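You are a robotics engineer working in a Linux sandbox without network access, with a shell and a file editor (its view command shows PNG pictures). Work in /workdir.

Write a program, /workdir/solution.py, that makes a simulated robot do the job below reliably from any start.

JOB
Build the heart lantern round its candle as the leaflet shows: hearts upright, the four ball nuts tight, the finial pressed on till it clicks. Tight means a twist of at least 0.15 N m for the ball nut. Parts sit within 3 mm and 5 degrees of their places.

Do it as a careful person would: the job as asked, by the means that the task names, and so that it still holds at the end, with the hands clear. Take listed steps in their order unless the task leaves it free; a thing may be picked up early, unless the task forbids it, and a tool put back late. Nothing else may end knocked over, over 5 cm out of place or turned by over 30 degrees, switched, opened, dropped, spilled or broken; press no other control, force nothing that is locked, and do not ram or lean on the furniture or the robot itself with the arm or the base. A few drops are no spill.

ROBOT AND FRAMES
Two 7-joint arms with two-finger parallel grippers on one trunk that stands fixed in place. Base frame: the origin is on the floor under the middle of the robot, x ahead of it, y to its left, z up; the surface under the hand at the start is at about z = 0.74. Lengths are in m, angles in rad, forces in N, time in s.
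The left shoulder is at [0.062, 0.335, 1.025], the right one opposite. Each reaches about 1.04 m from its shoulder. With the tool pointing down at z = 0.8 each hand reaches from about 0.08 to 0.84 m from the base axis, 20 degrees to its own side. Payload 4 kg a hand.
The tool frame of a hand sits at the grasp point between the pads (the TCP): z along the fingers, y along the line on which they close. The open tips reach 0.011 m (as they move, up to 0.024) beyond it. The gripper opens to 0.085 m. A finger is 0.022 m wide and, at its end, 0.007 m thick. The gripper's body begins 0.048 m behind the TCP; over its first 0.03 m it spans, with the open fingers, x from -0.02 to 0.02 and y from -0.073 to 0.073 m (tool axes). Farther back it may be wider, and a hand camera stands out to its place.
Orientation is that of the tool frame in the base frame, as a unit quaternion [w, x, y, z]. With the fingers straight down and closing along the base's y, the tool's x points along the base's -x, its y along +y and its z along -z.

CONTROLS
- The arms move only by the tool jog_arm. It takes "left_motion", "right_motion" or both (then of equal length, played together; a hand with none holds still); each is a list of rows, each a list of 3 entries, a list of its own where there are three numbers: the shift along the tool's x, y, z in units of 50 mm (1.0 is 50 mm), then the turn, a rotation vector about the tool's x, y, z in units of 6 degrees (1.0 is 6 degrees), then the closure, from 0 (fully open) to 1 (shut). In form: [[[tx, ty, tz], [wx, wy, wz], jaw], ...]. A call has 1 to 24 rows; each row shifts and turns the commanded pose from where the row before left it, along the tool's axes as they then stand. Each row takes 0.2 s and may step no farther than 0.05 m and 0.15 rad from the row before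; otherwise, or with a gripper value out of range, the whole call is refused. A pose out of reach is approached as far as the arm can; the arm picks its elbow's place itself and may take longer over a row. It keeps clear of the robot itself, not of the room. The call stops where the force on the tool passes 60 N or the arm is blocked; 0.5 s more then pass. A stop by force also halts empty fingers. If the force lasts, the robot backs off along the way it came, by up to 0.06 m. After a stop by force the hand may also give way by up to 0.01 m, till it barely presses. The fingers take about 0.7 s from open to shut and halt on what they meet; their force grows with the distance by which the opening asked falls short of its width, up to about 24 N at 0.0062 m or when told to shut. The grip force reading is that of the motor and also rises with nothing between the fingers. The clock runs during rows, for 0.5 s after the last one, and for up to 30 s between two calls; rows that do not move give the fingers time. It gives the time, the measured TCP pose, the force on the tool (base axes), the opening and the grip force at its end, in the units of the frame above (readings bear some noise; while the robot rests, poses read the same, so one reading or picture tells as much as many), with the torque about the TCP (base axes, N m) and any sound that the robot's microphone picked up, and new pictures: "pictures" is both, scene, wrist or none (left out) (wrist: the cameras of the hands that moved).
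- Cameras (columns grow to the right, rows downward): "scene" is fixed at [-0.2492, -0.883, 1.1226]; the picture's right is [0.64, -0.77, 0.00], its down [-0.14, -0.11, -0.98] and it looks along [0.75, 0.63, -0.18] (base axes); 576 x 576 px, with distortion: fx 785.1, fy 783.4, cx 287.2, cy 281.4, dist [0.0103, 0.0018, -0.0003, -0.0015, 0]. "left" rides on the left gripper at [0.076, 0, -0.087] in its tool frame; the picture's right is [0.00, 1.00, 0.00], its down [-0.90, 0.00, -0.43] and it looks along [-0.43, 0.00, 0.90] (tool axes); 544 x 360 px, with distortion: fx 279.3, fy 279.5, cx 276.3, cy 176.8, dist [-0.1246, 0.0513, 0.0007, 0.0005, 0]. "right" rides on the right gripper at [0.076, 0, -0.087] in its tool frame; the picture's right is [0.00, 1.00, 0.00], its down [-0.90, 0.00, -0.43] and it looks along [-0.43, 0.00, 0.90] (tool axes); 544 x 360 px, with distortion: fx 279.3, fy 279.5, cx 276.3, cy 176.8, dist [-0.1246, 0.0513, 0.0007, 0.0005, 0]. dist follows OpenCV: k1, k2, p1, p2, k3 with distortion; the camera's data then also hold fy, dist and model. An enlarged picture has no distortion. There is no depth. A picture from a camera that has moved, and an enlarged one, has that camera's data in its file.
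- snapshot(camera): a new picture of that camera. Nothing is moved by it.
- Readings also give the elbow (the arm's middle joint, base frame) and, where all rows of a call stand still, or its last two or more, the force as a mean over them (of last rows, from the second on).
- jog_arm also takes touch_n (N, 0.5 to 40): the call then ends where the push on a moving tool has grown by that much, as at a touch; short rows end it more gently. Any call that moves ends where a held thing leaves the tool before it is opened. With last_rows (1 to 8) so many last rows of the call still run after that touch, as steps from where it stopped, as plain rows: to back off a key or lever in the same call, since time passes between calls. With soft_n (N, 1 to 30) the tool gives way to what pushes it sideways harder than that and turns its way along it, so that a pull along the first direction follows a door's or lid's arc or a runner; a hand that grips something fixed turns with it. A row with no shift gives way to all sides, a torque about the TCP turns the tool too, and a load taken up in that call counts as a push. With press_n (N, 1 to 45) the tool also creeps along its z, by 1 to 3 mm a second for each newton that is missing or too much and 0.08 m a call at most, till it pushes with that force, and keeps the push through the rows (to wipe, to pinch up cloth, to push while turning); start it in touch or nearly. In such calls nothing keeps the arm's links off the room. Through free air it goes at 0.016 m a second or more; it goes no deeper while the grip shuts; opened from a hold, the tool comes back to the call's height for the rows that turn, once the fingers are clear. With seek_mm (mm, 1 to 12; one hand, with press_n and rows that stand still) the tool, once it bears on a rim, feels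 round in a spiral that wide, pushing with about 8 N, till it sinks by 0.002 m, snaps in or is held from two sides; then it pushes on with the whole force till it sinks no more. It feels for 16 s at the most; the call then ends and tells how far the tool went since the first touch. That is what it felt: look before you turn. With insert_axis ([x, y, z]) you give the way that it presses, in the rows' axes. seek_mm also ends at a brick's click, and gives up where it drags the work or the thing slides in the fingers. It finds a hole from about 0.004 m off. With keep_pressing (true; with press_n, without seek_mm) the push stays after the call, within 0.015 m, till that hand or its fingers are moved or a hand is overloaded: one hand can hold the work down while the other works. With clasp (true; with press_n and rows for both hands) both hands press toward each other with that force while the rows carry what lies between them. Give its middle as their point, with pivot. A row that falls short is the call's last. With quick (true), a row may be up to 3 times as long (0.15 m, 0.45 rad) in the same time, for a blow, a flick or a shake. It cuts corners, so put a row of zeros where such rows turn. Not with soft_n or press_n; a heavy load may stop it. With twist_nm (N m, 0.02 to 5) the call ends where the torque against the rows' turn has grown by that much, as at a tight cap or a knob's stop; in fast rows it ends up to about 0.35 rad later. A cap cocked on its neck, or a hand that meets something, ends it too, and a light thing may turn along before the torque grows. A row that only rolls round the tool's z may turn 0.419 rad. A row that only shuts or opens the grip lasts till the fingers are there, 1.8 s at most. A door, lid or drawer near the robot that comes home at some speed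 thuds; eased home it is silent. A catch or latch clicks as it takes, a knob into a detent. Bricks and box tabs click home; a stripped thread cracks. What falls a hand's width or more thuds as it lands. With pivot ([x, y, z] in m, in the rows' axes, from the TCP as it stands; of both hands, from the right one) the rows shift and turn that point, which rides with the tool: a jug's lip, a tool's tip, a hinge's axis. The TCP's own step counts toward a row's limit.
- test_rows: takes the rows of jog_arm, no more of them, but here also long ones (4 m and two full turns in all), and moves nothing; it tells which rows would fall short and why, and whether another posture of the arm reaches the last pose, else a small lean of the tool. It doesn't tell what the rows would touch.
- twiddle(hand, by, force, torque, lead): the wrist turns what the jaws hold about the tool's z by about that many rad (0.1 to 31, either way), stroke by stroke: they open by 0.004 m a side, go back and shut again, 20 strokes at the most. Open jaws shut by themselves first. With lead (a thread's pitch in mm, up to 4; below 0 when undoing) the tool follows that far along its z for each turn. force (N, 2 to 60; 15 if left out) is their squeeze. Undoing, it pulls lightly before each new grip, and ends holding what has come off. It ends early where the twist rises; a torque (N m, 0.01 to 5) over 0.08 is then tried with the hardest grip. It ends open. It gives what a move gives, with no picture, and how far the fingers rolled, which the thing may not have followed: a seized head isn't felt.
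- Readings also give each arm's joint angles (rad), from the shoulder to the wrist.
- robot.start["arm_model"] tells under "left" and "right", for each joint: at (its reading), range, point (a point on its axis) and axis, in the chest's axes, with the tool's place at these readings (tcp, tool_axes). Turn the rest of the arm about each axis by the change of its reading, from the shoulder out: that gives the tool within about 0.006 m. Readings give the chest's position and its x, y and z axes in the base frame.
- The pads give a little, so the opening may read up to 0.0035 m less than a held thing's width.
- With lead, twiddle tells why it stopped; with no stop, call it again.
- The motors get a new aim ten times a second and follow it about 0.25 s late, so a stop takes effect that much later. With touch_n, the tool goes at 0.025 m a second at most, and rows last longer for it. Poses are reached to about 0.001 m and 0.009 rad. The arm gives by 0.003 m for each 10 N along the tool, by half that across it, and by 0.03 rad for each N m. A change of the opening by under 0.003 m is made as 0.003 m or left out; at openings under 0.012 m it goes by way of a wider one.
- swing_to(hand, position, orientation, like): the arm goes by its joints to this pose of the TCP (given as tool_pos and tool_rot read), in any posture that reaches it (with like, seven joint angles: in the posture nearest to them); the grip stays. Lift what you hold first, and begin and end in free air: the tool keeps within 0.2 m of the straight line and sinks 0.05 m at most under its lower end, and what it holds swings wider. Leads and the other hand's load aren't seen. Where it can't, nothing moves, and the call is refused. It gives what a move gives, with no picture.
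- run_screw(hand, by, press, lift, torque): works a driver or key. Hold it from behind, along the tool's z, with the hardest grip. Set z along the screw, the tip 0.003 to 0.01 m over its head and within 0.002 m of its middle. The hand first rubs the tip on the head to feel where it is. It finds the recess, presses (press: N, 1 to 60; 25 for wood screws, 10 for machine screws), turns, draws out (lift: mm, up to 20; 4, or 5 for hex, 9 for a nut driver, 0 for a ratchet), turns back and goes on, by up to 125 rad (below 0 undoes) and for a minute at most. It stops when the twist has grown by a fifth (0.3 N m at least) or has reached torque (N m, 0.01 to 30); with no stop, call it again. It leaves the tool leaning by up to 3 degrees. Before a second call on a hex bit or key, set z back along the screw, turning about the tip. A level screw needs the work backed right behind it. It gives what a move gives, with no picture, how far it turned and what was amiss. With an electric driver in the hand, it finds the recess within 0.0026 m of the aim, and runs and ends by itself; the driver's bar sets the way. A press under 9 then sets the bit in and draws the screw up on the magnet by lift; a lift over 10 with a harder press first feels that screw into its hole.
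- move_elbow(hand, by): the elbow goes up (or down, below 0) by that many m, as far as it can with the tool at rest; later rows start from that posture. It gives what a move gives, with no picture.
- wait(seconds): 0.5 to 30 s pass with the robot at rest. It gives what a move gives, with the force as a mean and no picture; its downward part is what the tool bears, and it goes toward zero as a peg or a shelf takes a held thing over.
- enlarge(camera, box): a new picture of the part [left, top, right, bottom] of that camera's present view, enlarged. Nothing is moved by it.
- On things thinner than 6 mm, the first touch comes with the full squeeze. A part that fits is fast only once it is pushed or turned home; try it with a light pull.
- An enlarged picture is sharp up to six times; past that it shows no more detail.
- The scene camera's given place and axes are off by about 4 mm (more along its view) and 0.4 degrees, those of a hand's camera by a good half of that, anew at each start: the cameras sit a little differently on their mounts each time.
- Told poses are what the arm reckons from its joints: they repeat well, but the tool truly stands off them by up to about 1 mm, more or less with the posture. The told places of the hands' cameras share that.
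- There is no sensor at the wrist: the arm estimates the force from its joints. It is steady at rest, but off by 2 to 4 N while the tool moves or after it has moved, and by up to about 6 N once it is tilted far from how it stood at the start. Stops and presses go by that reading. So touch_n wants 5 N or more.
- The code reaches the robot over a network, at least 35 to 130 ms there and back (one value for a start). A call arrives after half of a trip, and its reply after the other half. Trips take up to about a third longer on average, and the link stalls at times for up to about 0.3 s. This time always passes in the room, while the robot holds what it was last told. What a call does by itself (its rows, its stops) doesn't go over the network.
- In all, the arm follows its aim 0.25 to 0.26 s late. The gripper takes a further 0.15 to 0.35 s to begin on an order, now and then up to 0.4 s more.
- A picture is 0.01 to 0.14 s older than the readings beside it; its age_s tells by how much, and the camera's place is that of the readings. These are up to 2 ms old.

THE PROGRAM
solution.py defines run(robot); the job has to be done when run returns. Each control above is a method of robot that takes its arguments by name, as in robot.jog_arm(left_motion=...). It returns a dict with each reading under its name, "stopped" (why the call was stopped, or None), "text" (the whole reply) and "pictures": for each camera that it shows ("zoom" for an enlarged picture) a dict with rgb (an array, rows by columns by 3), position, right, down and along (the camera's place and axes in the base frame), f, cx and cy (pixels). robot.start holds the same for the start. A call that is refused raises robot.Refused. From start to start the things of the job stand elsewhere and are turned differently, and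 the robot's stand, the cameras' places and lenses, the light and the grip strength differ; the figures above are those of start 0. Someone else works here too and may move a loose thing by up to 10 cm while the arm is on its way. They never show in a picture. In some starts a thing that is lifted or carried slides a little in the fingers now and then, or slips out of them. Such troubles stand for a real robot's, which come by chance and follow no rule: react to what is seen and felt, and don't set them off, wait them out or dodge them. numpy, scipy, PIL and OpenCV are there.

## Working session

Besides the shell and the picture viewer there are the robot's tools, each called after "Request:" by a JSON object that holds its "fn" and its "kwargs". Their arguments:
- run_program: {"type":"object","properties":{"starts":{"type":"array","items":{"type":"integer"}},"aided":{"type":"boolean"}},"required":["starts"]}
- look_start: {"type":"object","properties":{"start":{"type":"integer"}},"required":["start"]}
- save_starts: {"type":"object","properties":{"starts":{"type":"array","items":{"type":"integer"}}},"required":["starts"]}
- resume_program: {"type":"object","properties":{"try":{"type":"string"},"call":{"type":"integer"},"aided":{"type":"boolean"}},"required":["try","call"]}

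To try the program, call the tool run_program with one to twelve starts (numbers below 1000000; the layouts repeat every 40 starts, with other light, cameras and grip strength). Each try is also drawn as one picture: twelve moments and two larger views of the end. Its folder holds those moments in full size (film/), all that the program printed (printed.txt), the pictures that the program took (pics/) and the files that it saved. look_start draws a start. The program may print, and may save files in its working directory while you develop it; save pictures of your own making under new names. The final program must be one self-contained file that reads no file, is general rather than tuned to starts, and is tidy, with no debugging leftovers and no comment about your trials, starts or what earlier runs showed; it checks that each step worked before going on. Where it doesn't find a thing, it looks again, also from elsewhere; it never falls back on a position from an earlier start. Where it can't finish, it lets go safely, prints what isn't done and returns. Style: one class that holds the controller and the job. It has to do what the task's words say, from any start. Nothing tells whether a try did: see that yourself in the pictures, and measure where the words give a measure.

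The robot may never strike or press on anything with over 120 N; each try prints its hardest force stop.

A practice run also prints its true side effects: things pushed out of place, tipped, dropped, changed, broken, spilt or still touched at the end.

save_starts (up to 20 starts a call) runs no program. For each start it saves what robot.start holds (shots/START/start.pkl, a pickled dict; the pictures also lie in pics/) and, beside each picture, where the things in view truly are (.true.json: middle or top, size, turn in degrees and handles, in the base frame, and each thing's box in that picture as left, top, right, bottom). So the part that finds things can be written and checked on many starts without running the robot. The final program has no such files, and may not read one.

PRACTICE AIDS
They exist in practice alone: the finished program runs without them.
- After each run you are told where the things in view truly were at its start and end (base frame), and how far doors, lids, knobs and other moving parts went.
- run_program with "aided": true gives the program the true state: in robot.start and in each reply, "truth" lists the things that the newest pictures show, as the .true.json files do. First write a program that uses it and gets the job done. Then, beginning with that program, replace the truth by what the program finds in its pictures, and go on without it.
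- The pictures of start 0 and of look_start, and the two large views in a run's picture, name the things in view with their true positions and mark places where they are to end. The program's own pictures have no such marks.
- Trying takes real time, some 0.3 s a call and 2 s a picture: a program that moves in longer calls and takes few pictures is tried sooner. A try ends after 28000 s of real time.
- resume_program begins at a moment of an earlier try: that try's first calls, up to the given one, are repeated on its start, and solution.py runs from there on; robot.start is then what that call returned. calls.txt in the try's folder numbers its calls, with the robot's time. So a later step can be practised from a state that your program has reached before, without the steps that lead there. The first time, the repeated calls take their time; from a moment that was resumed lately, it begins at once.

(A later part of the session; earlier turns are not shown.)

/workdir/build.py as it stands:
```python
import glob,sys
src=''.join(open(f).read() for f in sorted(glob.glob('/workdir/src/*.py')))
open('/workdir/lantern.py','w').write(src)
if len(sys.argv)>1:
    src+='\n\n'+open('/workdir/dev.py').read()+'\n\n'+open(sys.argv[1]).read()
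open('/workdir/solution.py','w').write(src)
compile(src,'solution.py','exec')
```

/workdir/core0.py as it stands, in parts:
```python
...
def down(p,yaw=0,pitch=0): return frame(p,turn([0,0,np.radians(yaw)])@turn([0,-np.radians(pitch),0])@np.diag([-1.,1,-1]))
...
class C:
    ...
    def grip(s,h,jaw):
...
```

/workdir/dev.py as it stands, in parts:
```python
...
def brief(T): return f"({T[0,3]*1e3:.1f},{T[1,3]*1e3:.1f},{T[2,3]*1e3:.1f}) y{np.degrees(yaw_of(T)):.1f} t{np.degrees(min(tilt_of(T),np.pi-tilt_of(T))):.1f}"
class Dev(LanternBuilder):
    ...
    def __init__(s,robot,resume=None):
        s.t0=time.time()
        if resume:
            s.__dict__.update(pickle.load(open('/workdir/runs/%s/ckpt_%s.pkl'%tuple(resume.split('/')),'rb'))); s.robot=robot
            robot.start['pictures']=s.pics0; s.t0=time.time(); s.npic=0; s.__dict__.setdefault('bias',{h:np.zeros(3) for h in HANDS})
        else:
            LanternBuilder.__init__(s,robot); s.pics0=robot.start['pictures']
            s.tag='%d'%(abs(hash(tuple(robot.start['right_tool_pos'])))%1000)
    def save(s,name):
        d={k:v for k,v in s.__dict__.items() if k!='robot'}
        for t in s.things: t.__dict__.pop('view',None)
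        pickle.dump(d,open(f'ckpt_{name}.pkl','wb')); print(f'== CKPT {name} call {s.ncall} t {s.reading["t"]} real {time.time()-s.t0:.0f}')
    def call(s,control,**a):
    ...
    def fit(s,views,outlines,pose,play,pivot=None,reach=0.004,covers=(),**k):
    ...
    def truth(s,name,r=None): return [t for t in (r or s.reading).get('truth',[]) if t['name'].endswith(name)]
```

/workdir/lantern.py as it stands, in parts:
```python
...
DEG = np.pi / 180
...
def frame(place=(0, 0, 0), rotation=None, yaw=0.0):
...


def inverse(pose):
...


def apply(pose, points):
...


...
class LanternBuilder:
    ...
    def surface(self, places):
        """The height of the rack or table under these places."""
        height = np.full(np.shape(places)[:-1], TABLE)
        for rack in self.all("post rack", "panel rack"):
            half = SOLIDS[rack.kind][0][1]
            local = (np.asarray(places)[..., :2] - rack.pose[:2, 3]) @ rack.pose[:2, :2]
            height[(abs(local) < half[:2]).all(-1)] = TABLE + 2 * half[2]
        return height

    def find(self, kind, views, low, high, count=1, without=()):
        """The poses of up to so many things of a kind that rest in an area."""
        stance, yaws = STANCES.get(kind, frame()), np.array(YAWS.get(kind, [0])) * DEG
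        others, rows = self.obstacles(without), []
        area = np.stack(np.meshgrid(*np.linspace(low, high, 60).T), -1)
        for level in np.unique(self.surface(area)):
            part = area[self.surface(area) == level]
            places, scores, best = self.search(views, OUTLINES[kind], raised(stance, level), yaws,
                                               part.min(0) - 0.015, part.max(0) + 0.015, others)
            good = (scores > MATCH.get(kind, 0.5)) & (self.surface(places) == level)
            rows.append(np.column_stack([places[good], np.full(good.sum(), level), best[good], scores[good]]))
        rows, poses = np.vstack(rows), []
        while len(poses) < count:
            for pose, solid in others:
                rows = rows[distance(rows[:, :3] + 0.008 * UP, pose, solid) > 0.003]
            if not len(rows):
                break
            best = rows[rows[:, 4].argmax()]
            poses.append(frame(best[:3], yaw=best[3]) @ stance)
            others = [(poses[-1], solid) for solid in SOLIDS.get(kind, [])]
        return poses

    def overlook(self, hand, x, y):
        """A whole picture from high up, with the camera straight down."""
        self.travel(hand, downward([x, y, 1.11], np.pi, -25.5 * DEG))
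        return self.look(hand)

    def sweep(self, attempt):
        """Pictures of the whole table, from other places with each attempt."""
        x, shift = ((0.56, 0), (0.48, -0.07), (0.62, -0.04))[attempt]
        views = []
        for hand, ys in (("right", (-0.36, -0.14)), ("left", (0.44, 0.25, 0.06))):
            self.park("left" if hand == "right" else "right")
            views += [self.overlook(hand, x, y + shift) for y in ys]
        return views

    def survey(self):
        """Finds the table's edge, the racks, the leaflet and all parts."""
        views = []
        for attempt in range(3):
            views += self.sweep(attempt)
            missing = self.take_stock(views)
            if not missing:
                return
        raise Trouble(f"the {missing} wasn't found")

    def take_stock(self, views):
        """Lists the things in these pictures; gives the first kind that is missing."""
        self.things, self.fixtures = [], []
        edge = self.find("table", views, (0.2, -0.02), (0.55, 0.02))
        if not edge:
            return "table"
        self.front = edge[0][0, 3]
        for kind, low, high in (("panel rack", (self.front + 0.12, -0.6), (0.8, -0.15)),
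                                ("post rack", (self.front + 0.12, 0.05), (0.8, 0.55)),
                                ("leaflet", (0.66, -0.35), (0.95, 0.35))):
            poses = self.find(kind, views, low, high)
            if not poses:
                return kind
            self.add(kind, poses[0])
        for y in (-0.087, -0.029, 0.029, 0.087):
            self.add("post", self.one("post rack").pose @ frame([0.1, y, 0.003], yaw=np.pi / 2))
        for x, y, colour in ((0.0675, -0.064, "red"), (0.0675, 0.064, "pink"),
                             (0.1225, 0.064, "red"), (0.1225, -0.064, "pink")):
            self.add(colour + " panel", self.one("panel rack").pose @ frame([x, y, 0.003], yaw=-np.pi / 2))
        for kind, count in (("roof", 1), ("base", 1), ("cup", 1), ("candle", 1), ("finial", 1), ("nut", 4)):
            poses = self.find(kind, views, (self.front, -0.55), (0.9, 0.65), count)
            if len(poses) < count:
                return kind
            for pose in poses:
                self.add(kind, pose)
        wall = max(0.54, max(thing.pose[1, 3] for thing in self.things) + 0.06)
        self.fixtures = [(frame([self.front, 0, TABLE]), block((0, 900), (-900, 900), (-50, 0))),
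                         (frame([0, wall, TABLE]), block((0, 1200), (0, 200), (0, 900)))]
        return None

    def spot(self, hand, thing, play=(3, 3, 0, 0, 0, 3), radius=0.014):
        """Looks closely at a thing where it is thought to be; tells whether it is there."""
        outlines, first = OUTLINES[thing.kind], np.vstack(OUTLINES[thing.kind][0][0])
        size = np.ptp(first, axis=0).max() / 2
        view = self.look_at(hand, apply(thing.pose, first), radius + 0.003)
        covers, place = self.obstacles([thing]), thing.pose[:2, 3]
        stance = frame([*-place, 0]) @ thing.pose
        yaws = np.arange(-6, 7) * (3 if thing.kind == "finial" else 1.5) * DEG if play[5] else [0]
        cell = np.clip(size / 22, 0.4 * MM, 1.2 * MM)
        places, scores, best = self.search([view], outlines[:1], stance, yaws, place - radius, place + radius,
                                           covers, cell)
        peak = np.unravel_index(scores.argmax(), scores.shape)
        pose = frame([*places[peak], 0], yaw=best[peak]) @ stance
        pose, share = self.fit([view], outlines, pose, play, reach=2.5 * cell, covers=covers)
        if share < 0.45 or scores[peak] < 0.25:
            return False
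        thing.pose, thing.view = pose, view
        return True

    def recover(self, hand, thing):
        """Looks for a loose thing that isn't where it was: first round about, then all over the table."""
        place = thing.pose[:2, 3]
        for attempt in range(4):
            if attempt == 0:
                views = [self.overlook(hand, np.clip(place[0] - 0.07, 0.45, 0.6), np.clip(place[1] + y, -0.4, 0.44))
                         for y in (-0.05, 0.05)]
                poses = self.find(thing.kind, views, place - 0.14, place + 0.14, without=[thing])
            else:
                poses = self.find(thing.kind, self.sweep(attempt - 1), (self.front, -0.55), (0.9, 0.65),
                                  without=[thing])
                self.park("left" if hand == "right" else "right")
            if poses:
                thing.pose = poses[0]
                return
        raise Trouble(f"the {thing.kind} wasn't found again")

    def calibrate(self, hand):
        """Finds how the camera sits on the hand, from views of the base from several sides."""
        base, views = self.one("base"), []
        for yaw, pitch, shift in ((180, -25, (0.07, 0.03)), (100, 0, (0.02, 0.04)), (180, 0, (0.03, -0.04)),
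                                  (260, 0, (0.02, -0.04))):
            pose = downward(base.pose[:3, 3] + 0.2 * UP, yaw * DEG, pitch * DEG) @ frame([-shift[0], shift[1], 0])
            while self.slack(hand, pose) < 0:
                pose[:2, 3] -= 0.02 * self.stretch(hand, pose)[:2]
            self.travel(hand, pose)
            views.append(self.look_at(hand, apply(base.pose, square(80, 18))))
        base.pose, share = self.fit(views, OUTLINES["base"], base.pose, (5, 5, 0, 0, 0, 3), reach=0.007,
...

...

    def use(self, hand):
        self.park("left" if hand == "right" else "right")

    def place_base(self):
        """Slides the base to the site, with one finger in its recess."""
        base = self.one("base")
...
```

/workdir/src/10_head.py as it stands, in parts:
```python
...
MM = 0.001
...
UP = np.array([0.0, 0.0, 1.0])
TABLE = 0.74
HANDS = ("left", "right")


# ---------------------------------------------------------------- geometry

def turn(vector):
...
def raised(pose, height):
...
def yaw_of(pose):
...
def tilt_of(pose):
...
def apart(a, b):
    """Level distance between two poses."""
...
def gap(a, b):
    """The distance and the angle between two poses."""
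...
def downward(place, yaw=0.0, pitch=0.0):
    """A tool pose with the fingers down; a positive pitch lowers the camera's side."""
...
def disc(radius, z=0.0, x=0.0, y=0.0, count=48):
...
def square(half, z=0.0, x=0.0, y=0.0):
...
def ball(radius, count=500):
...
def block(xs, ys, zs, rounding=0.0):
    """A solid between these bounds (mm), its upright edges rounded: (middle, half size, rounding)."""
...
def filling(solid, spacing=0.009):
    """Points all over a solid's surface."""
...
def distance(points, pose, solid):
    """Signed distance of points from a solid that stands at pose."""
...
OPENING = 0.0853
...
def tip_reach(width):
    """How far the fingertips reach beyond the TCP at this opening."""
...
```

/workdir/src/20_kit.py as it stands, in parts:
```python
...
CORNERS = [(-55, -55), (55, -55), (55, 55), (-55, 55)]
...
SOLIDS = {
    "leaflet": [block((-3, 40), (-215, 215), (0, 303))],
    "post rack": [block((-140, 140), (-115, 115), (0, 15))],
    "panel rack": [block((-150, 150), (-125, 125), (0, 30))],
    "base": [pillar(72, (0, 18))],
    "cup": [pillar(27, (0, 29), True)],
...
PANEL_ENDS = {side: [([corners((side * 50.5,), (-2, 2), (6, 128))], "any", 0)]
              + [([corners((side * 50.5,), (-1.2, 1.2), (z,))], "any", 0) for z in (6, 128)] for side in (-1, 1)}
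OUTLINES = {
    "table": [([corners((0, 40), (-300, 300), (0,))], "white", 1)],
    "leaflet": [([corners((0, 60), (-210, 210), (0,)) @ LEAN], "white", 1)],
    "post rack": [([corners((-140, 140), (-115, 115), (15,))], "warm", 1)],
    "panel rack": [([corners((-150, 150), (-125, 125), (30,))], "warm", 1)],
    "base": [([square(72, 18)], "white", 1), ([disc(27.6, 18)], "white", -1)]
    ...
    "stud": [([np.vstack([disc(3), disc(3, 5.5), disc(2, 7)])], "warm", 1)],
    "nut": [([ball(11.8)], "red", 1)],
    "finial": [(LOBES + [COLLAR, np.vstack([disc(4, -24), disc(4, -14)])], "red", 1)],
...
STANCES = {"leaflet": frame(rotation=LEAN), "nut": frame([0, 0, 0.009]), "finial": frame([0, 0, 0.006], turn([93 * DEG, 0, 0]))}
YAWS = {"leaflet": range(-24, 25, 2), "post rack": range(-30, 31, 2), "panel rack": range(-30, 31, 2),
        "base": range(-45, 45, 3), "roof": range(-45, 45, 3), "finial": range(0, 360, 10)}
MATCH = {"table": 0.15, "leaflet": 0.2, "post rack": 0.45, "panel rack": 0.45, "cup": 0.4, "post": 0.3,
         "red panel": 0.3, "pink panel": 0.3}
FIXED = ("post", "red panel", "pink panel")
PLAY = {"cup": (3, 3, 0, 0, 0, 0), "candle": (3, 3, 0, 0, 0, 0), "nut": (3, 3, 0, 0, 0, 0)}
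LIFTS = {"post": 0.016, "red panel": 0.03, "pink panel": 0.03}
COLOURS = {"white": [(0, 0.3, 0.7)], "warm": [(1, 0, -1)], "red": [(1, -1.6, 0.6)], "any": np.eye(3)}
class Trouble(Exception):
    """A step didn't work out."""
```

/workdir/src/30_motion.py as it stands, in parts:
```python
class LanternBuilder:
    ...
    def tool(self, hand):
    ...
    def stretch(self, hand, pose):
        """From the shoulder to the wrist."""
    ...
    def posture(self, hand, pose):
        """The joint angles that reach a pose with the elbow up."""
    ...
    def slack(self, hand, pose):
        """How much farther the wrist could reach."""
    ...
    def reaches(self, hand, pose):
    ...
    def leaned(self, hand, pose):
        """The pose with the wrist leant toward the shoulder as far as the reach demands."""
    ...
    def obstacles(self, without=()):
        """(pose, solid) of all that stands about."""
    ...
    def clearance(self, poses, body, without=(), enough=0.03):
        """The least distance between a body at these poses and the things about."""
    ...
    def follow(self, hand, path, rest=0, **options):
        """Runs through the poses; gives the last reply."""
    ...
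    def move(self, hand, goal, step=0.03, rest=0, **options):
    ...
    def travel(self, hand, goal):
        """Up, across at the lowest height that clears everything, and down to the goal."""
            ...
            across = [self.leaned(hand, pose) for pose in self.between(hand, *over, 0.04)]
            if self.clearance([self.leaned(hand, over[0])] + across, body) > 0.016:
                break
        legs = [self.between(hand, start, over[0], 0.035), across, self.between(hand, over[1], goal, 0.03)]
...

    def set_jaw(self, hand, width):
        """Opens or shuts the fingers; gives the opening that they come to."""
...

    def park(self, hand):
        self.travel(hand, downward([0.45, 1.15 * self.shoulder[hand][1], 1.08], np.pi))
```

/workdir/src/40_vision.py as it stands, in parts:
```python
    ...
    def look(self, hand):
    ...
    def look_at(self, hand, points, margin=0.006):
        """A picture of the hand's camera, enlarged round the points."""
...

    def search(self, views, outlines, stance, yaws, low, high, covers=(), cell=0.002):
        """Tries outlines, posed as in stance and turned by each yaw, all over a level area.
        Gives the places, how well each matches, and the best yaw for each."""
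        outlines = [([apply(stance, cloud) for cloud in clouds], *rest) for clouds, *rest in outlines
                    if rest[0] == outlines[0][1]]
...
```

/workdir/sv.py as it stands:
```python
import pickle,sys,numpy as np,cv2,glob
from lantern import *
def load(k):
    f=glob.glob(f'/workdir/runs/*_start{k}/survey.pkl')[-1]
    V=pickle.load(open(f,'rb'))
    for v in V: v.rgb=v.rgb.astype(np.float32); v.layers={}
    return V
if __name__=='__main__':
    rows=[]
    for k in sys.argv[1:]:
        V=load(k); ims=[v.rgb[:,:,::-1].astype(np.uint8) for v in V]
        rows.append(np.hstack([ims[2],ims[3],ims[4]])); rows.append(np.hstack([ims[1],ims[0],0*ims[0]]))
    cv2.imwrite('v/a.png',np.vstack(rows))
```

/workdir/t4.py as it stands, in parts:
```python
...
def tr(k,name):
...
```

View /workdir/v/a.png

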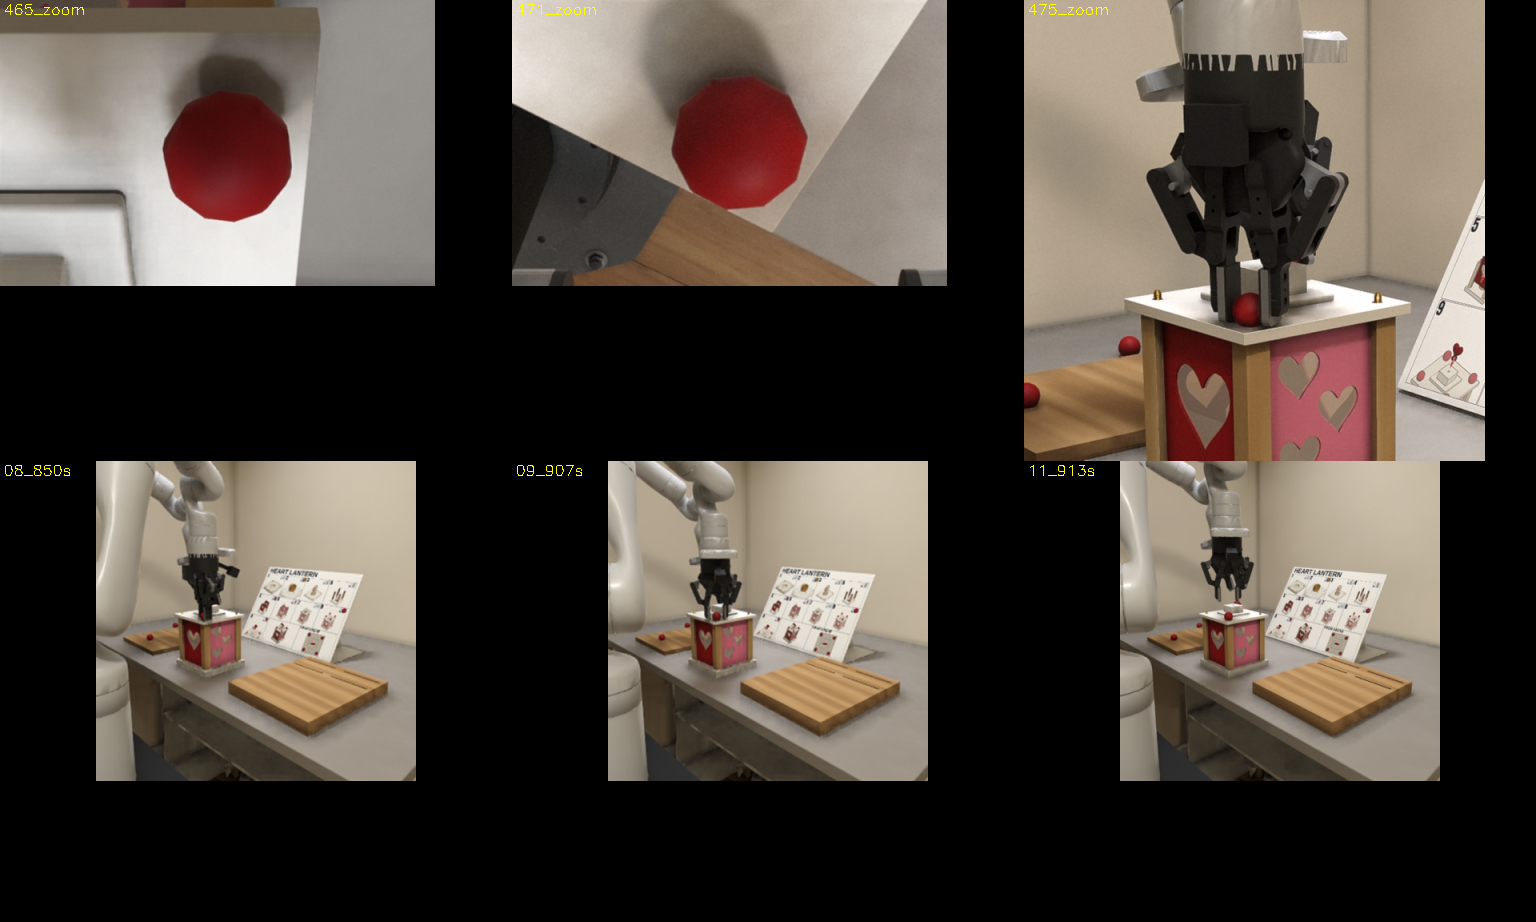

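```bash
cd /workdir
python3 - <<'EOF'
from t4 import *
for k in range(20):
    P=tr(k,'panel'); c=np.mean([t['centre'] for t in P],0); y=P[0]['yaw']*DEG+np.pi/2
    F=frame(c,yaw=y)
    print(k,sorted([(t['name'][0],*np.sign(apply(inverse(F),t['centre'])[:2]).astype(int).tolist(),int(t['yaw']-P[0]['yaw']),t['tilt']) for t in P]),int(P[0]['yaw']),[ (int(t['yaw']),t['tilt']) for t in tr(k,'post')][:4],[t['centre'] for t in tr(k,'cup')+tr(k,'candle')])
EOF
free -m; cat /sys/fs/cgroup/memory.max 2>/dev/null; cat t5.py; ls runs/009_start9/pics | grep png | tr '\n' ' '
```

```text
0 [('p', -1, 1, 0, 0), ('p', 1, -1, 0, 0), ('r', -1, -1, 0, 0), ('r', 1, 1, 0, 0)] -86 [(-103, 0), (-103, 0), (-103, 0), (-103, 0)] [[0.663, 0.296, 0.769], [0.733, 0.108, 0.784]]
1 [('p', -1, 1, 0, 0), ('p', 1, -1, 0, 0), ('r', -1, -1, 0, 0), ('r', 1, 1, 0, 0)] -93 [(-91, 0), (-91, 0), (-91, 0), (-91, 0)] [[0.554, 0.296, 0.769], [0.556, 0.376, 0.799]]
2 [('p', -1, 1, 0, 0), ('p', 1, -1, 0, 0), ('r', -1, -1, 0, 0), ('r', 1, 1, 0, 0)] -77 [(-91, 0), (-91, 0), (-91, 0), (-91, 0)] [[0.562, 0.296, 0.769], [0.547, 0.091, 0.784]]
3 [('p', -1, 1, 0, 0), ('p', 1, -1, 0, 0), ('r', -1, -1, 0, 0), ('r', 1, 1, 0, 0)] -98 [(-81, 0), (-81, 0), (-81, 0), (-81, 0)] [[0.607, 0.39, 0.769], [0.594, 0.469, 0.799]]
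4 [('p', -1, 1, 0, 0), ('p', 1, -1, 0, 0), ('r', -1, -1, 0, 0), ('r', 1, 1, 0, 0)] -94 [(-90, 0), (-90, 0), (-90, 0), (-90, 0)] [[0.55, 0.25, 0.769], [0.55, 0.33, 0.799]]
5 [('p', -1, 1, 0, 0), ('p', 1, -1, 0, 0), ('r', -1, -1, 0, 0), ('r', 1, 1, 0, 0)] -89 [(-91, 0), (-91, 0), (-91, 0), (-91, 0)] [[0.627, 0.306, 0.769], [0.672, 0.122, 0.784]]
6 [('p', -1, 1, 0, 0), ('p', 1, -1, 0, 0), ('r', -1, -1, 0, 0), ('r', 1, 1, 0, 0)] -80 [(-90, 0), (-90, 0), (-90, 0), (-90, 0)] [[0.55, 0.35, 0.769], [0.55, 0.43, 0.799]]
7 [('p', -1, 1, 0, 0), ('p', 1, -1, 0, 0), ('r', -1, -1, 0, 0), ('r', 1, 1, 0, 0)] -91 [(-89, 0), (-89, 0), (-89, 0), (-89, 0)] [[0.633, 0.36, 0.769], [0.631, 0.44, 0.799]]
8 [('p', -1, 1, 0, 0), ('p', 1, -1, 0, 0), ('r', -1, -1, 0, 0), ('r', 1, 1, 0, 0)] -89 [(-90, 0), (-90, 0), (-90, 0), (-90, 0)] [[0.55, 0.25, 0.769], [0.55, 0.33, 0.799]]
9 [('p', -1, 1, 0, 0), ('p', 1, -1, 0, 0), ('r', -1, -1, 0, 0), ('r', 1, 1, 0, 0)] -91 [(-90, 0), (-90, 0), (-90, 0), (-90, 0)] [[0.55, 0.2, 0.769], [0.429, 0.033, 0.784]]
10 [('p', -1, 1, 0, 0), ('p', 1, -1, 0, 0), ('r', -1, -1, 0, 0), ('r', 1, 1, 0, 0)] -90 [(-94, 0), (-94, 0), (-94, 0), (-94, 0)] [[0.616, 0.277, 0.769], [0.622, 0.357, 0.799]]
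11 [('p', -1, 1, 0, 0), ('p', 1, -1, 0, 0), ('r', -1, -1, 0, 0), ('r', 1, 1, 0, 0)] -83 [(-85, 0), (-85, 0), (-85, 0), (-85, 0)] [[0.625, 0.24, 0.769], [0.618, 0.32, 0.799]]
12 [('p', -1, 1, 0, 0), ('p', 1, -1, 0, 0), ('r', -1, -1, 0, 0), ('r', 1, 1, 0, 0)] -83 [(-86, 0), (-86, 0), (-86, 0), (-86, 0)] [[0.556, 0.301, 0.769], [0.551, 0.381, 0.799]]
13 [('p', -1, 1, 0, 0), ('p', 1, -1, 0, 0), ('r', -1, -1, 0, 0), ('r', 1, 1, 0, 0)] -84 [(-90, 0), (-90, 0), (-90, 0), (-90, 0)] [[0.65, 0.25, 0.769], [0.65, 0.33, 0.799]]
14 [('p', -1, 1, 0, 0), ('p', 1, -1, 0, 0), ('r', -1, -1, 0, 0), ('r', 1, 1, 0, 0)] -79 [(-90, 0), (-90, 0), (-90, 0), (-90, 0)] [[0.65, 0.35, 0.769], [0.65, 0.43, 0.799]]
15 [('p', -1, 1, 0, 0), ('p', 1, -1, 0, 0), ('r', -1, -1, 0, 0), ('r', 1, 1, 0, 0)] -84 [(-93, 0), (-93, 0), (-93, 0), (-93, 0)] [[0.631, 0.281, 0.769], [0.635, 0.361, 0.799]]
16 [('p', -1, 1, 0, 0), ('p', 1, -1, 0, 0), ('r', -1, -1, 0, 0), ('r', 1, 1, 0, 0)] -85 [(-90, 0), (-90, 0), (-90, 0), (-90, 0)] [[0.65, 0.4, 0.769], [0.827, 0.471, 0.784]]
17 [('p', -1, 1, 0, 0), ('p', 1, -1, 0, 0), ('r', -1, -1, 0, 0), ('r', 1, 1, 0, 0)] -86 [(-90, 0), (-90, 0), (-90, 0), (-90, 0)] [[0.6, 0.25, 0.769], [0.6, 0.33, 0.799]]
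18 [('p', -1, 1, 0, 0), ('p', 1, -1, 0, 0), ('r', -1, -1, 0, 0), ('r', 1, 1, 0, 0)] -97 [(-84, 0), (-84, 0), (-84, 0), (-84, 0)] [[0.531, 0.397, 0.769], [0.401, 0.171, 0.784]]
19 [('p', -1, 1, 0, 0), ('p', 1, -1, 0, 0), ('r', -1, -1, 0, 0), ('r', 1, 1, 0, 0)] -79 [(-92, 0), (-92, 0), (-92, 0), (-92, 0)] [[0.581, 0.243, 0.769], [0.511, 0.006, 0.784]]
               total        used        free      shared  buff/cache   available
Mem:            3984         321        3598          13         283        3663
Swap:              0           0           0
import sv,time,sys
from lantern import *
from t4 import tr
s=LanternBuilder.__new__(LanternBuilder); s.mount={h:np.eye(4) for h in HANDS}; s.held={}
for k in sys.argv[1:]:
    V=sv.load(k); t=time.time(); m=s.take_stock(V); line=f'{k} missing {m} {time.time()-t:.0f}s front {s.front:.3f} leaflet {s.one("leaflet").pose[:2,3].round(3)} '
    for th in s.things:
        name={'post':'post','red panel':'red heart panel','pink panel':'pink heart panel'}.get(th.kind,th.kind)
        T=tr(k,name)
        if T: line+=f'{th.kind[:4]} {min(np.linalg.norm(th.pose[:2,3]-t["centre"][:2]) for t in T)*1e3:.0f} '
    print(line)
000_left.png 000_right.png 000_scene.png 011_right.png 015_right.png 022_left.png 026_left.png 029_left.png 034_zoom.png 039_zoom.png 042_zoom.png 046_zoom.png 054_zoom.png 059_zoom.png 063_zoom.png 068_zoom.png 076_zoom.png 080_zoom.png 084_zoom.png 087_zoom.png 092_zoom.png 096_zoom.png 104_zoom.png 110_zoom.png 116_zoom.png 122_zoom.png 129_zoom.png 134_zoom.png 137_zoom.png 142_zoom.png 146_zoom.png 
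```

```bash
cd /workdir && python3 - <<'EOF'
import re
def sub(f,a,b):
    s=open(f).read(); assert s.count(a)==1,(f,a,s.count(a)); open(f,'w').write(s.replace(a,b))
# head
open('src/10_head.py','a').write('''

def pinch(height, width, yaw, pitch):
    """The tool pose, from a round thing's middle, that takes it there with the fingertips clear of the ground."""
    room, slope = height - 1.5 * MM, abs(np.sin(pitch))
    inset = min(0.011, 0.4 * room / max(slope, 0.01))
    depth = min((room - inset * slope) / np.cos(pitch), 0.0055)
    return downward([0, 0, 0], yaw, pitch) @ frame([np.sign(pitch) * (inset - 0.011), 0, depth - tip_reach(width)])
''')
# motion
sub('src/30_motion.py','''            if self.clearance([self.leaned(hand, over[0])] + across, body) > 0.016:
                break''','''            low = apart(start, goal) > 0.04 and min(apply(pose, body)[:, 2].min() for pose in across) < TABLE + 0.115
            if not low and self.clearance([self.leaned(hand, over[0])] + across, body) > 0.016:
                break''')
sub('src/30_motion.py','''    def park(self, hand):''','''    def use(self, hand):
        """Takes the other hand out of the way."""
        self.park(OTHER[hand])

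    def park(self, hand):''')
sub('src/10_head.py','''HANDS = ("left", "right")
''','''HANDS = ("left", "right")
OTHER = {"left": "right", "right": "left"}
ALL_ROUND = np.arange(24) * np.pi / 12
QUARTERS = np.arange(4) * np.pi / 2
''')
sub('src/20_kit.py','''"nut": [([ball(11.8)], "red", 1)],''','''"socket": [([disc(3.2, 34)], "white", -1), ([square(19.5, 34)], "any", 0)],
    "nut": [([ball(11.7)], "red", 1)],''')
EOF
cat > src/50_find.py <<'EOF'

    # ------------------------------------------------------------ finding things

    def all(self, *kinds):
        return [thing for thing in self.things if thing.kind in kinds]

    def one(self, kind):
        return self.all(kind)[0]

    def add(self, kind, seat, on=None):
        """Lists a thing; its seat is its pose on what it stands on, or in the room."""
        pose = on.pose @ seat if on else seat
        self.things.append(SimpleNamespace(kind=kind, pose=pose, seat=seat, on=on, grip=None, built=False))

    def put(self, thing, pose):
        """Notes where a thing is, and with it all that stands on it."""
        thing.pose = pose
        for other in self.things:
            if other.on is thing:
                other.pose = pose @ other.seat

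    def surface(self, places):
        """The height of the rack or table under these places."""
        height = np.full(np.shape(places)[:-1], TABLE)
        for rack in self.all("post rack", "panel rack"):
            half = SOLIDS[rack.kind][0][1]
            local = (np.asarray(places)[..., :2] - rack.pose[:2, 3]) @ rack.pose[:2, :2]
            height[(abs(local) < half[:2]).all(-1)] = TABLE + 2 * half[2]
        return height

    def find(self, kind, views, low, high, count=1, without=()):
        """The poses of up to so many things of a kind that rest in an area."""
        stance, yaws = STANCES.get(kind, frame()), np.array(YAWS.get(kind, [0])) * DEG
        others, rows = self.obstacles(without), []
        area = np.stack(np.meshgrid(*np.linspace(low, high, 60).T), -1)
        for level in np.unique(self.surface(area)):
            part = area[self.surface(area) == level]
            places, scores, best = self.search(views, OUTLINES[kind], raised(stance, level), yaws,
                                               part.min(0) - 0.015, part.max(0) + 0.015, others)
            good = (scores > MATCH.get(kind, 0.5)) & (self.surface(places) == level)
            rows.append(np.column_stack([places[good], np.full(good.sum(), level), best[good], scores[good]]))
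        rows, poses = np.vstack(rows), []
        while len(poses) < count:
            for pose, solid in others:
                rows = rows[distance(rows[:, :3] + 0.008 * UP, pose, solid) > 0.003]
            if not len(rows):
                break
            best = rows[rows[:, 4].argmax()]
            poses.append(frame(best[:3], yaw=best[3]) @ stance)
            others = [(poses[-1], solid) for solid in SOLIDS.get(kind, [])]
        return poses

    def overlook(self, hand, x, y):
        """A whole picture from high up, with the camera straight down."""
        self.travel(hand, downward([x, y, 1.11], np.pi, -25.5 * DEG))
        return self.look(hand)

    def sweep(self, attempt):
        """Pictures of the whole table, from other places with each attempt."""
        x, shift = ((0.56, 0), (0.48, -0.07), (0.62, -0.04))[attempt]
        views = []
        for hand, ys in (("right", (-0.36, -0.14)), ("left", (0.44, 0.25, 0.06))):
            self.use(hand)
            views += [self.overlook(hand, x, y + shift) for y in ys]
        return views

    def survey(self):
        """Finds the table's edge, the racks, the leaflet and all parts, and sets up the cameras."""
        views = []
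        for attempt in range(3):
            views += self.sweep(attempt)
            missing = self.take_stock(views)
            if not missing:
                break
        else:
            raise Trouble(f"the {missing} wasn't found")
        for hand in HANDS:
            self.calibrate(hand)
        for view in views:
            view.eye = view.told @ self.mount[view.hand]
        for rack in self.all("post rack", "panel rack"):
            self.put(rack, self.fit(views, OUTLINES[rack.kind], rack.pose, (5, 5, 0, 0, 0, 2), reach=0.007,
                                    covers=self.obstacles([rack]))[0])

    def take_stock(self, views):
        """Lists the things in these pictures; gives the first kind that is missing."""
        self.things, self.fixtures = [], []
        edge = self.find("table", views, (0.2, -0.02), (0.55, 0.02))
        if not edge:
            return "table"
        self.front = edge[0][0, 3]
        for kind, low, high in (("panel rack", (self.front + 0.12, -0.6), (0.8, -0.15)),
                                ("post rack", (self.front + 0.12, 0.05), (0.8, 0.55)),
                                ("leaflet", (0.66, -0.35), (0.95, 0.35))):
            poses = self.find(kind, views, low, high)
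            if not poses:
                return kind
            self.add(kind, poses[0])
        for y in (-0.087, -0.029, 0.029, 0.087):
            self.add("post", frame([0.1, y, 0.003], yaw=np.pi / 2), self.one("post rack"))
        for x, y, colour in ((0.0675, -0.064, "red"), (0.0675, 0.064, "pink"),
                             (0.1225, 0.064, "red"), (0.1225, -0.064, "pink")):
            self.add(colour + " panel", frame([x, y, 0.003], yaw=-np.pi / 2), self.one("panel rack"))
        for kind, count in (("roof", 1), ("base", 1), ("cup", 1), ("candle", 1), ("finial", 1), ("nut", 4)):
            poses = self.find(kind, views, (self.front, -0.55), (0.9, 0.65), count)
            if len(poses) < count:
                return kind
            for pose in poses:
                self.add(kind, pose)
        wall = max(0.54, max(thing.pose[1, 3] for thing in self.things) + 0.06)
        self.fixtures = [(frame([self.front, 0, TABLE]), block((0, 900), (-900, 900), (-50, 0))),
                         (frame([0, wall, TABLE]), block((0, 1200), (0, 200), (0, 900)))]
        return None

    def calibrate(self, hand):
        """Finds how the camera sits on the hand, from views of the base from several sides."""
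        base = self.one("base")
        self.use(hand)
        for _ in range(3):
            views = []
            for yaw, pitch, shift in ((180, -25, (0.07, 0.03)), (100, 0, (0.02, 0.04)), (180, 0, (0.03, -0.04)),
                                      (260, 0, (0.02, -0.04))):
                pose = downward(base.pose[:3, 3] + 0.2 * UP, yaw * DEG, pitch * DEG) @ frame([-shift[0], shift[1], 0])
                while self.slack(hand, pose) < 0:
                    pose[:2, 3] -= 0.02 * self.stretch(hand, pose)[:2]
                self.travel(hand, pose)
                views.append(self.look_at(hand, apply(base.pose, square(80, 18))))
            pose, share = self.fit(views, OUTLINES["base"], base.pose, (5, 5, 0, 0, 0, 3), reach=0.007,
                                   covers=self.obstacles([base]), calibrate=True)
            if share > 0.78:
                base.pose = pose
                return
            self.mount[hand] = np.eye(4)
            self.recover(hand, base)
        raise Trouble(f"the {hand} camera couldn't be set up")

    def spot(self, hand, thing):
        """Looks closely at a thing where it is thought to be; tells whether it is there."""
        outlines, first = OUTLINES[thing.kind], np.vstack(OUTLINES[thing.kind][0][0])
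        play, radius = PLAY.get(thing.kind, (3, 3, 0, 0, 0, 3)), 0.005 if thing.kind in RACKED else 0.014
        view = self.look_at(hand, apply(thing.pose, first), radius + 0.003)
        covers, place = self.obstacles([thing]), thing.pose[:2, 3]
        stance = frame([*-place, 0]) @ thing.pose
        yaws = np.arange(-6, 7) * play[5] * DEG / 2 if play[5] else [0]
        cell = np.clip(np.ptp(first, axis=0).max() / 44, 0.4 * MM, 1.2 * MM)
        places, scores, best = self.search([view], outlines[:1], stance, yaws, place - radius, place + radius,
                                           covers, cell)
        peak = np.unravel_index(scores.argmax(), scores.shape)
        pose = frame([*places[peak], 0], yaw=best[peak]) @ stance
        pose, share = self.fit([view], outlines, pose, play, reach=2.5 * cell, covers=covers)
        if share < 0.45 or scores[peak] < 0.25:
            return False
        thing.pose = pose
        return True

    def recover(self, hand, thing):
        """Looks for a loose thing that isn't where it was: first round about, then all over the table."""
        place = thing.pose[:2, 3]
        for attempt in range(4):
            if attempt == 0:
                views = [self.overlook(hand, np.clip(place[0] - 0.07, 0.45, 0.6), np.clip(place[1] + y, -0.4, 0.44))
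                         for y in (-0.05, 0.05)]
                poses = self.find(thing.kind, views, place - 0.14, place + 0.14, without=[thing])
            else:
                poses = self.find(thing.kind, self.sweep(attempt - 1), (self.front, -0.55), (0.9, 0.65),
                                  without=[thing])
                self.use(hand)
            if poses:
                thing.pose = poses[0]
                return
        raise Trouble(f"the {thing.kind} wasn't found again")

    def sight(self, hand):
        """Measures where the lantern stands now, from its base or, once that is on, from its roof."""
        base, roof, thing = self.one("base"), self.one("roof"), self.held[hand]
        part = roof if roof.built else base
        view = self.look_at(hand, apply(part.pose, square(80, 18)))
        covers = self.obstacles([part])
        if thing:
            covers += [(view.tool @ thing.grip, solid) for solid in SOLIDS[thing.kind]]
        pose, share = self.fit([view], OUTLINES[part.kind], part.pose, (4, 4, 0, 0, 0, 3), reach=0.005, covers=covers)
        if share < 0.5:
            raise Trouble("the lantern isn't where it was")
        self.put(base, pose @ inverse(part.pose) @ base.pose)
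EOF
python3 - <<'EOF'
def sub(f,a,b):
    s=open(f).read(); assert s.count(a)==1,(f,a,s.count(a)); open(f,'w').write(s.replace(a,b))
sub('src/20_kit.py','FIXED = (','RACKED = (')
sub('src/20_kit.py','''"nut": (3, 3, 0, 0, 0, 0)}''','''"nut": (3, 3, 0, 0, 0, 0),
        "finial": (3, 3, 0, 0, 0, 6), "post": (3, 3, 0, 0, 0, 2), "red panel": (2, 2, 0, 0, 0, 1),
        "pink panel": (2, 2, 0, 0, 0, 1)}''')
s=open('src/40_vision.py').read().replace("\n\n\n    def search","\n\n    def search"); open('src/40_vision.py','w').write("\n"+s.lstrip("\n"))
EOF
cat > src/60_handle.py <<'EOF'

    # ------------------------------------------------------------ taking and putting

    def holds(self, thing):
        """The tool poses, in the thing's frame, with which it may be taken."""
        level = frame(rotation=thing.pose[:3, :3].T)
        if thing.kind == "base":
            return [frame(yaw=side) @ downward([0, 0.0486, 0.028], yaw) for side in QUARTERS for yaw in (0, np.pi)]
        if thing.kind.endswith("panel"):
            return [downward([0, 0, 0.115], yaw) @ frame(rotation=turn([lean * DEG, 0, 0]))
                    for yaw in (0, np.pi) for lean in range(-6, 7)]
        if thing.kind == "nut":
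            return [level @ pinch(0.009, 0.024, yaw, lean * DEG) for yaw in ALL_ROUND for lean in range(0, -31, -6)]
        if thing.kind == "finial":
            return [level @ pinch(0.006, 0.035, yaw_of(thing.pose) + yaw, lean * DEG)
                    for yaw in (np.pi / 2, -np.pi / 2) for lean in range(30, -31, -6)]
        height, yaws, leans = {"cup": (0.037, ALL_ROUND, (0, -6, -12)), "candle": (0.066, ALL_ROUND, (0, -6, -12, -18)),
                               "post": (0.14, QUARTERS, (0, -3, -6, -9)), "roof": (0.038, QUARTERS, (0,))}[thing.kind]
        return [downward([0, 0, height], yaw, lean * DEG) for yaw in yaws for lean in leans]

    def plan(self, hand, thing, goals, holds=None):
        """The best way to take a thing so that it can be put at one of the goals: (merit, hold, goal)."""
        body, best = self.body(GRIPS[thing.kind][0]), (-np.inf, None, None)
        for hold in holds or self.holds(thing):
            pose = thing.pose @ hold
            if not all(self.reaches(hand, raised(pose, height)) for height in (0, LIFTS.get(thing.kind, 0.012))):
                continue
            ends = [(abs(self.posture(hand, goal @ hold)[6]), k) for k, goal in enumerate(goals)
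                    if self.reaches(hand, raised(goal @ hold, 0.02))]
            if not ends:
                continue
            wrist, k = min(ends)
            merit = -0.02 * (wrist + abs(self.posture(hand, pose)[6])) - 2 * (np.pi - tilt_of(pose))
            if merit < best[0]:
                continue
            room = min(self.clearance([raised(end, height) for height in (0.005, 0.03, 0.06)], body, [thing], 0.008)
                       for end in (pose, goals[k] @ hold))
            merit -= 60 * (0.008 - room) + 5 * (room < 0.001)
            if merit > best[0]:
                best = (merit, hold, goals[k])
        return best

    def settle(self, hand, pose):
        if gap(self.aim[hand], pose)[0] < 0.006 and gap(self.aim[hand], pose)[1] < 5 * DEG:
            self.move(hand, pose, rest=1)
        else:
            self.travel(hand, pose)

    def feel(self, hand, goal, force=8.0):
        """Moves straight toward the goal till something is touched; gives the distance left."""
        self.move(hand, goal, step=0.005, touch_n=force)
        return np.linalg.norm(self.tool(hand)[:3, 3] - goal[:3, 3])

    def grasp(self, hand, thing, goals, holds=None):
        """Finds the thing, comes down on it and shuts the fingers; gives the goal that suits the grip."""
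        opening, width = GRIPS[thing.kind]
        for _ in range(6):
            merit, hold, goal = self.plan(hand, thing, goals, holds)
            if merit < -5:
                raise Trouble(f"there is no room or reach to take the {thing.kind}")
            self.jaw[hand] = 1 - opening / OPENING
            top = max(apply(thing.pose, filling(solid))[:, 2].max() for solid in SOLIDS[thing.kind])
            over, before = top - (thing.pose @ hold)[2, 3], thing.pose
            self.settle(hand, raised(thing.pose @ hold, max(over + 0.035, 0.06)))
            if not self.spot(hand, thing):
                if thing.on is None:
                    self.recover(hand, thing)
                continue
            if apart(before, thing.pose) > 0.008:
                continue
            pose = thing.pose @ hold
            self.move(hand, self.leaned(hand, raised(pose, max(over + 0.028, 0.025))), step=0.02)
            if self.feel(hand, pose) < 0.003 and abs(self.set_jaw(hand, 0) - width + 0.0015) < 0.003:
                thing.grip, self.held[hand] = inverse(self.tool(hand)) @ thing.pose, thing
                return goal
            self.release(hand, opening)
        raise Trouble(f"the {thing.kind} couldn't be taken")

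    def release(self, hand, opening=None):
        """Opens the fingers and lifts the hand off."""
        self.set_jaw(hand, opening or GRIPS[self.held[hand].kind][0])
        self.held[hand] = None
        self.follow(hand, [self.leaned(hand, raised(self.aim[hand], height)) for height in np.linspace(0.01, 0.05, 4)])

    def take(self, hand, thing, goals, holds=None):
        """Grasps a thing and draws it straight up from where it stands; gives the goal that suits the grip."""
        self.use(hand)
        goal = self.grasp(hand, thing, goals, holds)
        self.move(hand, raised(self.aim[hand], LIFTS.get(thing.kind, 0.012)), step=0.006)
        return goal

    def carry(self, hand, pose):
        """Brings the held thing to a pose."""
        self.settle(hand, pose @ inverse(self.held[hand].grip))

    def inspect(self, hand):
        """Finds how the held thing lies in the fingers; gives its pose."""
        thing = self.held[hand]
        outlines = PANEL_ENDS[np.sign(thing.grip[0, 0])] if thing.kind.endswith("panel") else OUTLINES[thing.kind]
        cloud = np.vstack([cloud for clouds, _, _ in outlines for cloud in clouds])
        view = self.look_at(hand, apply(self.tool(hand) @ thing.grip, cloud))
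        play = (3, 0.7, 1, 0, 0, 0) if thing.kind == "nut" else (3, 0.7, 2, 0.7, 2, 0.7)
        pose, share = self.fit([view], outlines, view.tool @ thing.grip, play, view.tool, 0.003)
        if share < 0.4:
            raise Trouble(f"the {thing.kind} isn't seen in the fingers")
        thing.grip = inverse(view.tool) @ pose
        return pose

    def set_down(self, hand, goal):
        """Stands the held thing on a surface."""
        thing = self.held[hand]
        self.carry(hand, raised(goal, 0.015))
        self.inspect(hand)
        self.move(hand, raised(goal, 0.008) @ inverse(thing.grip))
        self.feel(hand, raised(goal, -0.006) @ inverse(thing.grip), 5)
        thing.pose = goal
        self.release(hand)

    def line_up(self, hand, goal, height):
        """Turns the held thing, so high over the goal, as the goal asks; gives the aim that brings it there."""
        thing = self.held[hand]
        for _ in range(3):
            pose = self.inspect(hand)
            if gap(pose, goal)[1] < 0.7 * DEG:
                break
            self.move(hand, raised(goal, height) @ inverse(thing.grip), step=0.005, rest=1)
        lever = pose[:3, 3] - (pose @ inverse(thing.grip))[:3, 3]
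        return frame(goal[:3, 3] - lever, self.aim[hand][:3, :3])

    def insert(self, hand, seat, depth, force):
        """Pushes the held thing into its seat (a pose in the base's frame), which is so deep."""
        thing, base = self.held[hand], self.one("base")
        for _ in range(4):
            self.carry(hand, raised(base.pose @ seat, depth + 0.012))
            self.sight(hand)
            home = self.line_up(hand, base.pose @ seat, depth + 0.012)
            self.move(hand, raised(home, depth + 0.004), step=0.005)
            self.feel(hand, raised(home, -0.006), force)
            if self.tool(hand)[2, 3] < home[2, 3] + 0.002:
                self.build_in(thing, seat)
                return
            self.move(hand, raised(home, depth + 0.012), step=0.006)
        raise Trouble(f"the {thing.kind} didn't go into its seat")

    def build_in(self, thing, seat):
        thing.on, thing.seat, thing.built = self.one("base"), seat, True
        thing.pose = thing.on.pose @ seat
EOF
cat > src/70_job.py <<'EOF'

    # ------------------------------------------------------------ making room

    def choose_site(self):
        """A place between the racks where both hands reach over the whole lantern."""
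        racks = [(rack.pose, SOLIDS[rack.kind][0]) for rack in self.all("post rack", "panel rack")]

        def merit(site):
            rim = apply(site, filling(SOLIDS["base"][0]))
            room = min(distance(rim, *rack).min() for rack in racks)
            reach = min(self.slack(hand, downward(apply(site, [0.055, y, 0.29])))
                        for hand, y in (("left", -0.055), ("right", 0.055)))
            return 4 * min(room, 0.02) + min(reach, 0.02) - 0.05 * apart(site, self.one("base").pose)

        return max((frame([x, y, TABLE]) for x in max(self.front + 0.08, 0.49) + np.arange(8) * 0.01
                    for y in np.arange(-12, 13) * 0.01), key=merit)

    def drag_path(self):
        """Poses of the base from where it is to the site."""
        start = self.one("base").pose
        return [frame(start[:3, 3] + part * (self.site - start)[:3, 3], yaw=(1 - part) * yaw_of(start))
                for part in np.linspace(0, 1, 12)]

    def crowding(self, points):
        """How far points lie inside the room that the base needs on its way and at the site."""
        solid = SOLIDS["base"][0]
        points = np.array(points) * [1, 1, 0] + (TABLE + 0.009) * UP
        way = np.min([distance(points, pose, solid) for pose in self.drag_path()], 0)
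        return np.maximum(0.05 - way, 0.075 - distance(points, self.site, solid))

    def free_place(self, thing):
        """A level place within easy reach of the left hand, with room round it."""
        places = np.array([(x, y, 0) for x in np.arange(self.front + 0.06, 0.66, 0.01)
                           for y in np.arange(0.1, 0.44, 0.01)])
        places[:, 2] = self.surface(places)
        level = np.all([self.surface(places + offset) == places[:, 2] for offset in disc(45, count=12)], 0)
        places = places[level & (self.crowding(places) < -0.02)]
        racks = self.all("post rack", "panel rack")
        room = np.min([distance(places + 0.01 * UP, other.pose, solid) for other in self.things
                       if not any(other is one for one in (thing, *racks)) for solid in SOLIDS[other.kind]], 0)
        merit = (np.minimum(room, 0.06) + 0.2 * np.minimum(room, 0.15) + places[:, 2]
                 - 0.08 * np.linalg.norm(places[:, :2] - [0.54, 0.27], axis=1))
        return frame(places[merit.argmax()])

    def put_aside(self, thing, yaws=ALL_ROUND[::2], stance=None, holds=None):
        """Moves a thing to a free place, turned by one of the yaws."""
        place, stance = self.free_place(thing), STANCES.get(thing.kind, frame()) if stance is None else stance
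        goals = [place @ frame(yaw=yaw) @ stance for yaw in yaws]
        hand = max(HANDS, key=lambda hand: self.plan(hand, thing, goals, holds)[0] + 0.5 * (hand == "left"))
        self.set_down(hand, self.take(hand, thing, goals, holds))

    # ------------------------------------------------------------ the steps

    def place_base(self):
        """Slides the base to the site, with one finger in its recess."""
        base = self.one("base")
        self.site = self.choose_site()
        for thing in self.all("candle") + self.all("cup", "finial", "nut"):
            if self.crowding([thing.pose[:3, 3]])[0] > 0:
                self.put_aside(thing)
        hand = max(HANDS, key=lambda hand: self.plan(hand, base, [self.site])[0])
        self.use(hand)
        self.grasp(hand, base, [self.site])
        self.follow(hand, [pose @ inverse(base.grip) for pose in self.drag_path()])
        pose = self.aim[hand] @ base.grip
        base.pose = frame([*pose[:2, 3], TABLE], yaw=yaw_of(pose))
        self.release(hand)

    def fit_part(self, hand, thing, seats, depth, force):
        base = self.one("base")
        goal = self.take(hand, thing, [base.pose @ seat for seat in seats])
        self.insert(hand, inverse(base.pose) @ goal, depth, force)
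        self.release(hand)

    def fit_cup(self):
        self.fit_part("left", self.one("cup"), [frame([0, 0, 0.005], yaw=yaw) for yaw in ALL_ROUND[::2]], 0.013, 10)

    def fit_candle(self):
        self.fit_part("left", self.one("candle"), [frame([0, 0, 0.009], yaw=yaw) for yaw in ALL_ROUND[::2]], 0.025, 10)

    def fit_post(self, corner):
        post = next(post for post in self.all("post") if not post.built)
        seat = frame([*np.array(CORNERS[corner]) * MM, 0.006], yaw=QUARTERS[corner])
        self.fit_part("left", post, [seat], 0.012, 15)

    def fit_panel(self, colour, side):
        panel = next(panel for panel in self.all(colour + " panel") if not panel.built)
        seat = frame(yaw=QUARTERS[side]) @ frame([0, -0.055, 0.018])
        seats = [seat, seat @ frame(yaw=np.pi)] if colour == "red" else [seat]
        self.fit_part("right", panel, seats, 0.144, 10)

    def fit_roof(self):
        self.fit_part("right", self.one("roof"), [frame([0, 0, 0.148], yaw=yaw) for yaw in QUARTERS], 0.015, 10)
EOF
python3 - <<'EOF'
def sub(f,a,b):
    s=open(f).read(); assert s.count(a)==1,(f,a,s.count(a)); open(f,'w').write(s.replace(a,b))
sub('src/20_kit.py','LIFTS = {','''GRIPS = {"base": (0.066, 0.0467), "cup": (0.072, 0.054), "candle": (0.058, 0.04), "post": (0.034, 0.018),
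         "red panel": (0.022, 0.004), "pink panel": (0.022, 0.004), "roof": (0.058, 0.039), "nut": (0.04, 0.024),
         "finial": (0.052, 0.0352)}
LIFTS = {''')
sub('dev.py',"        for t in s.things: t.__dict__.pop('view',None)\n","")
sub('dev.py',"""s.__dict__.setdefault('bias',{h:np.zeros(3) for h in HANDS})""","""s.__dict__.setdefault('bias',{h:np.zeros(3) for h in HANDS})
            for t in s.things:
                if not hasattr(t,'on'): t.on=s.one('base') if t.built else None""")
EOF
cat > x_a.py <<'EOF'
def run(robot):
    s=Dev(robot); s.verbose=False
    s.survey(); s.site=s.choose_site(); s.save('survey')
    print('finial',brief(s.one('finial').pose))
    h='left'; s.use(h); s.verbose='fit'
    tilted=[t for t in s.truth('nut',robot.start) if t['tilt']>5]
    out=[]
    for nut in s.all('nut'):
        if not any(s.reaches(h,nut.pose@pinch(.009,.024,y,0)) for y in ALL_ROUND): s.put_aside(nut)
        views=[]
        az=np.arctan2(*s.stretch(h,downward(nut.pose[:3,3]))[1::-1])
        for y in (-2.1,0,2.1):
            s.travel(h,raised(frame(nut.pose[:3,3])@downward([0,0,0],az+np.pi+y),.07))
            views.append(s.look_at(h,apply(nut.pose,ball(20,30))))
        T,q=s.fit(views,OUTLINES['nut'],nut.pose,(5,5,3,0,0,0),reach=.008,covers=s.obstacles([nut]))
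        print('NUT height %.1f'%((T[2,3]-s.surface(T[:3,3]))*1e3),[(t['centre'],t['yaw'],t['tilt']) for t in s.truth('nut') if np.linalg.norm(T[:2,3]-t['centre'][:2])<.02])
        nut.pose=T
    s.save('nuts')
    f=s.one('finial')
    s.put_aside(f,[0.])
    s.save('finial')
EOF
python3 build.py x_a.py
```

```text
(no output)
```

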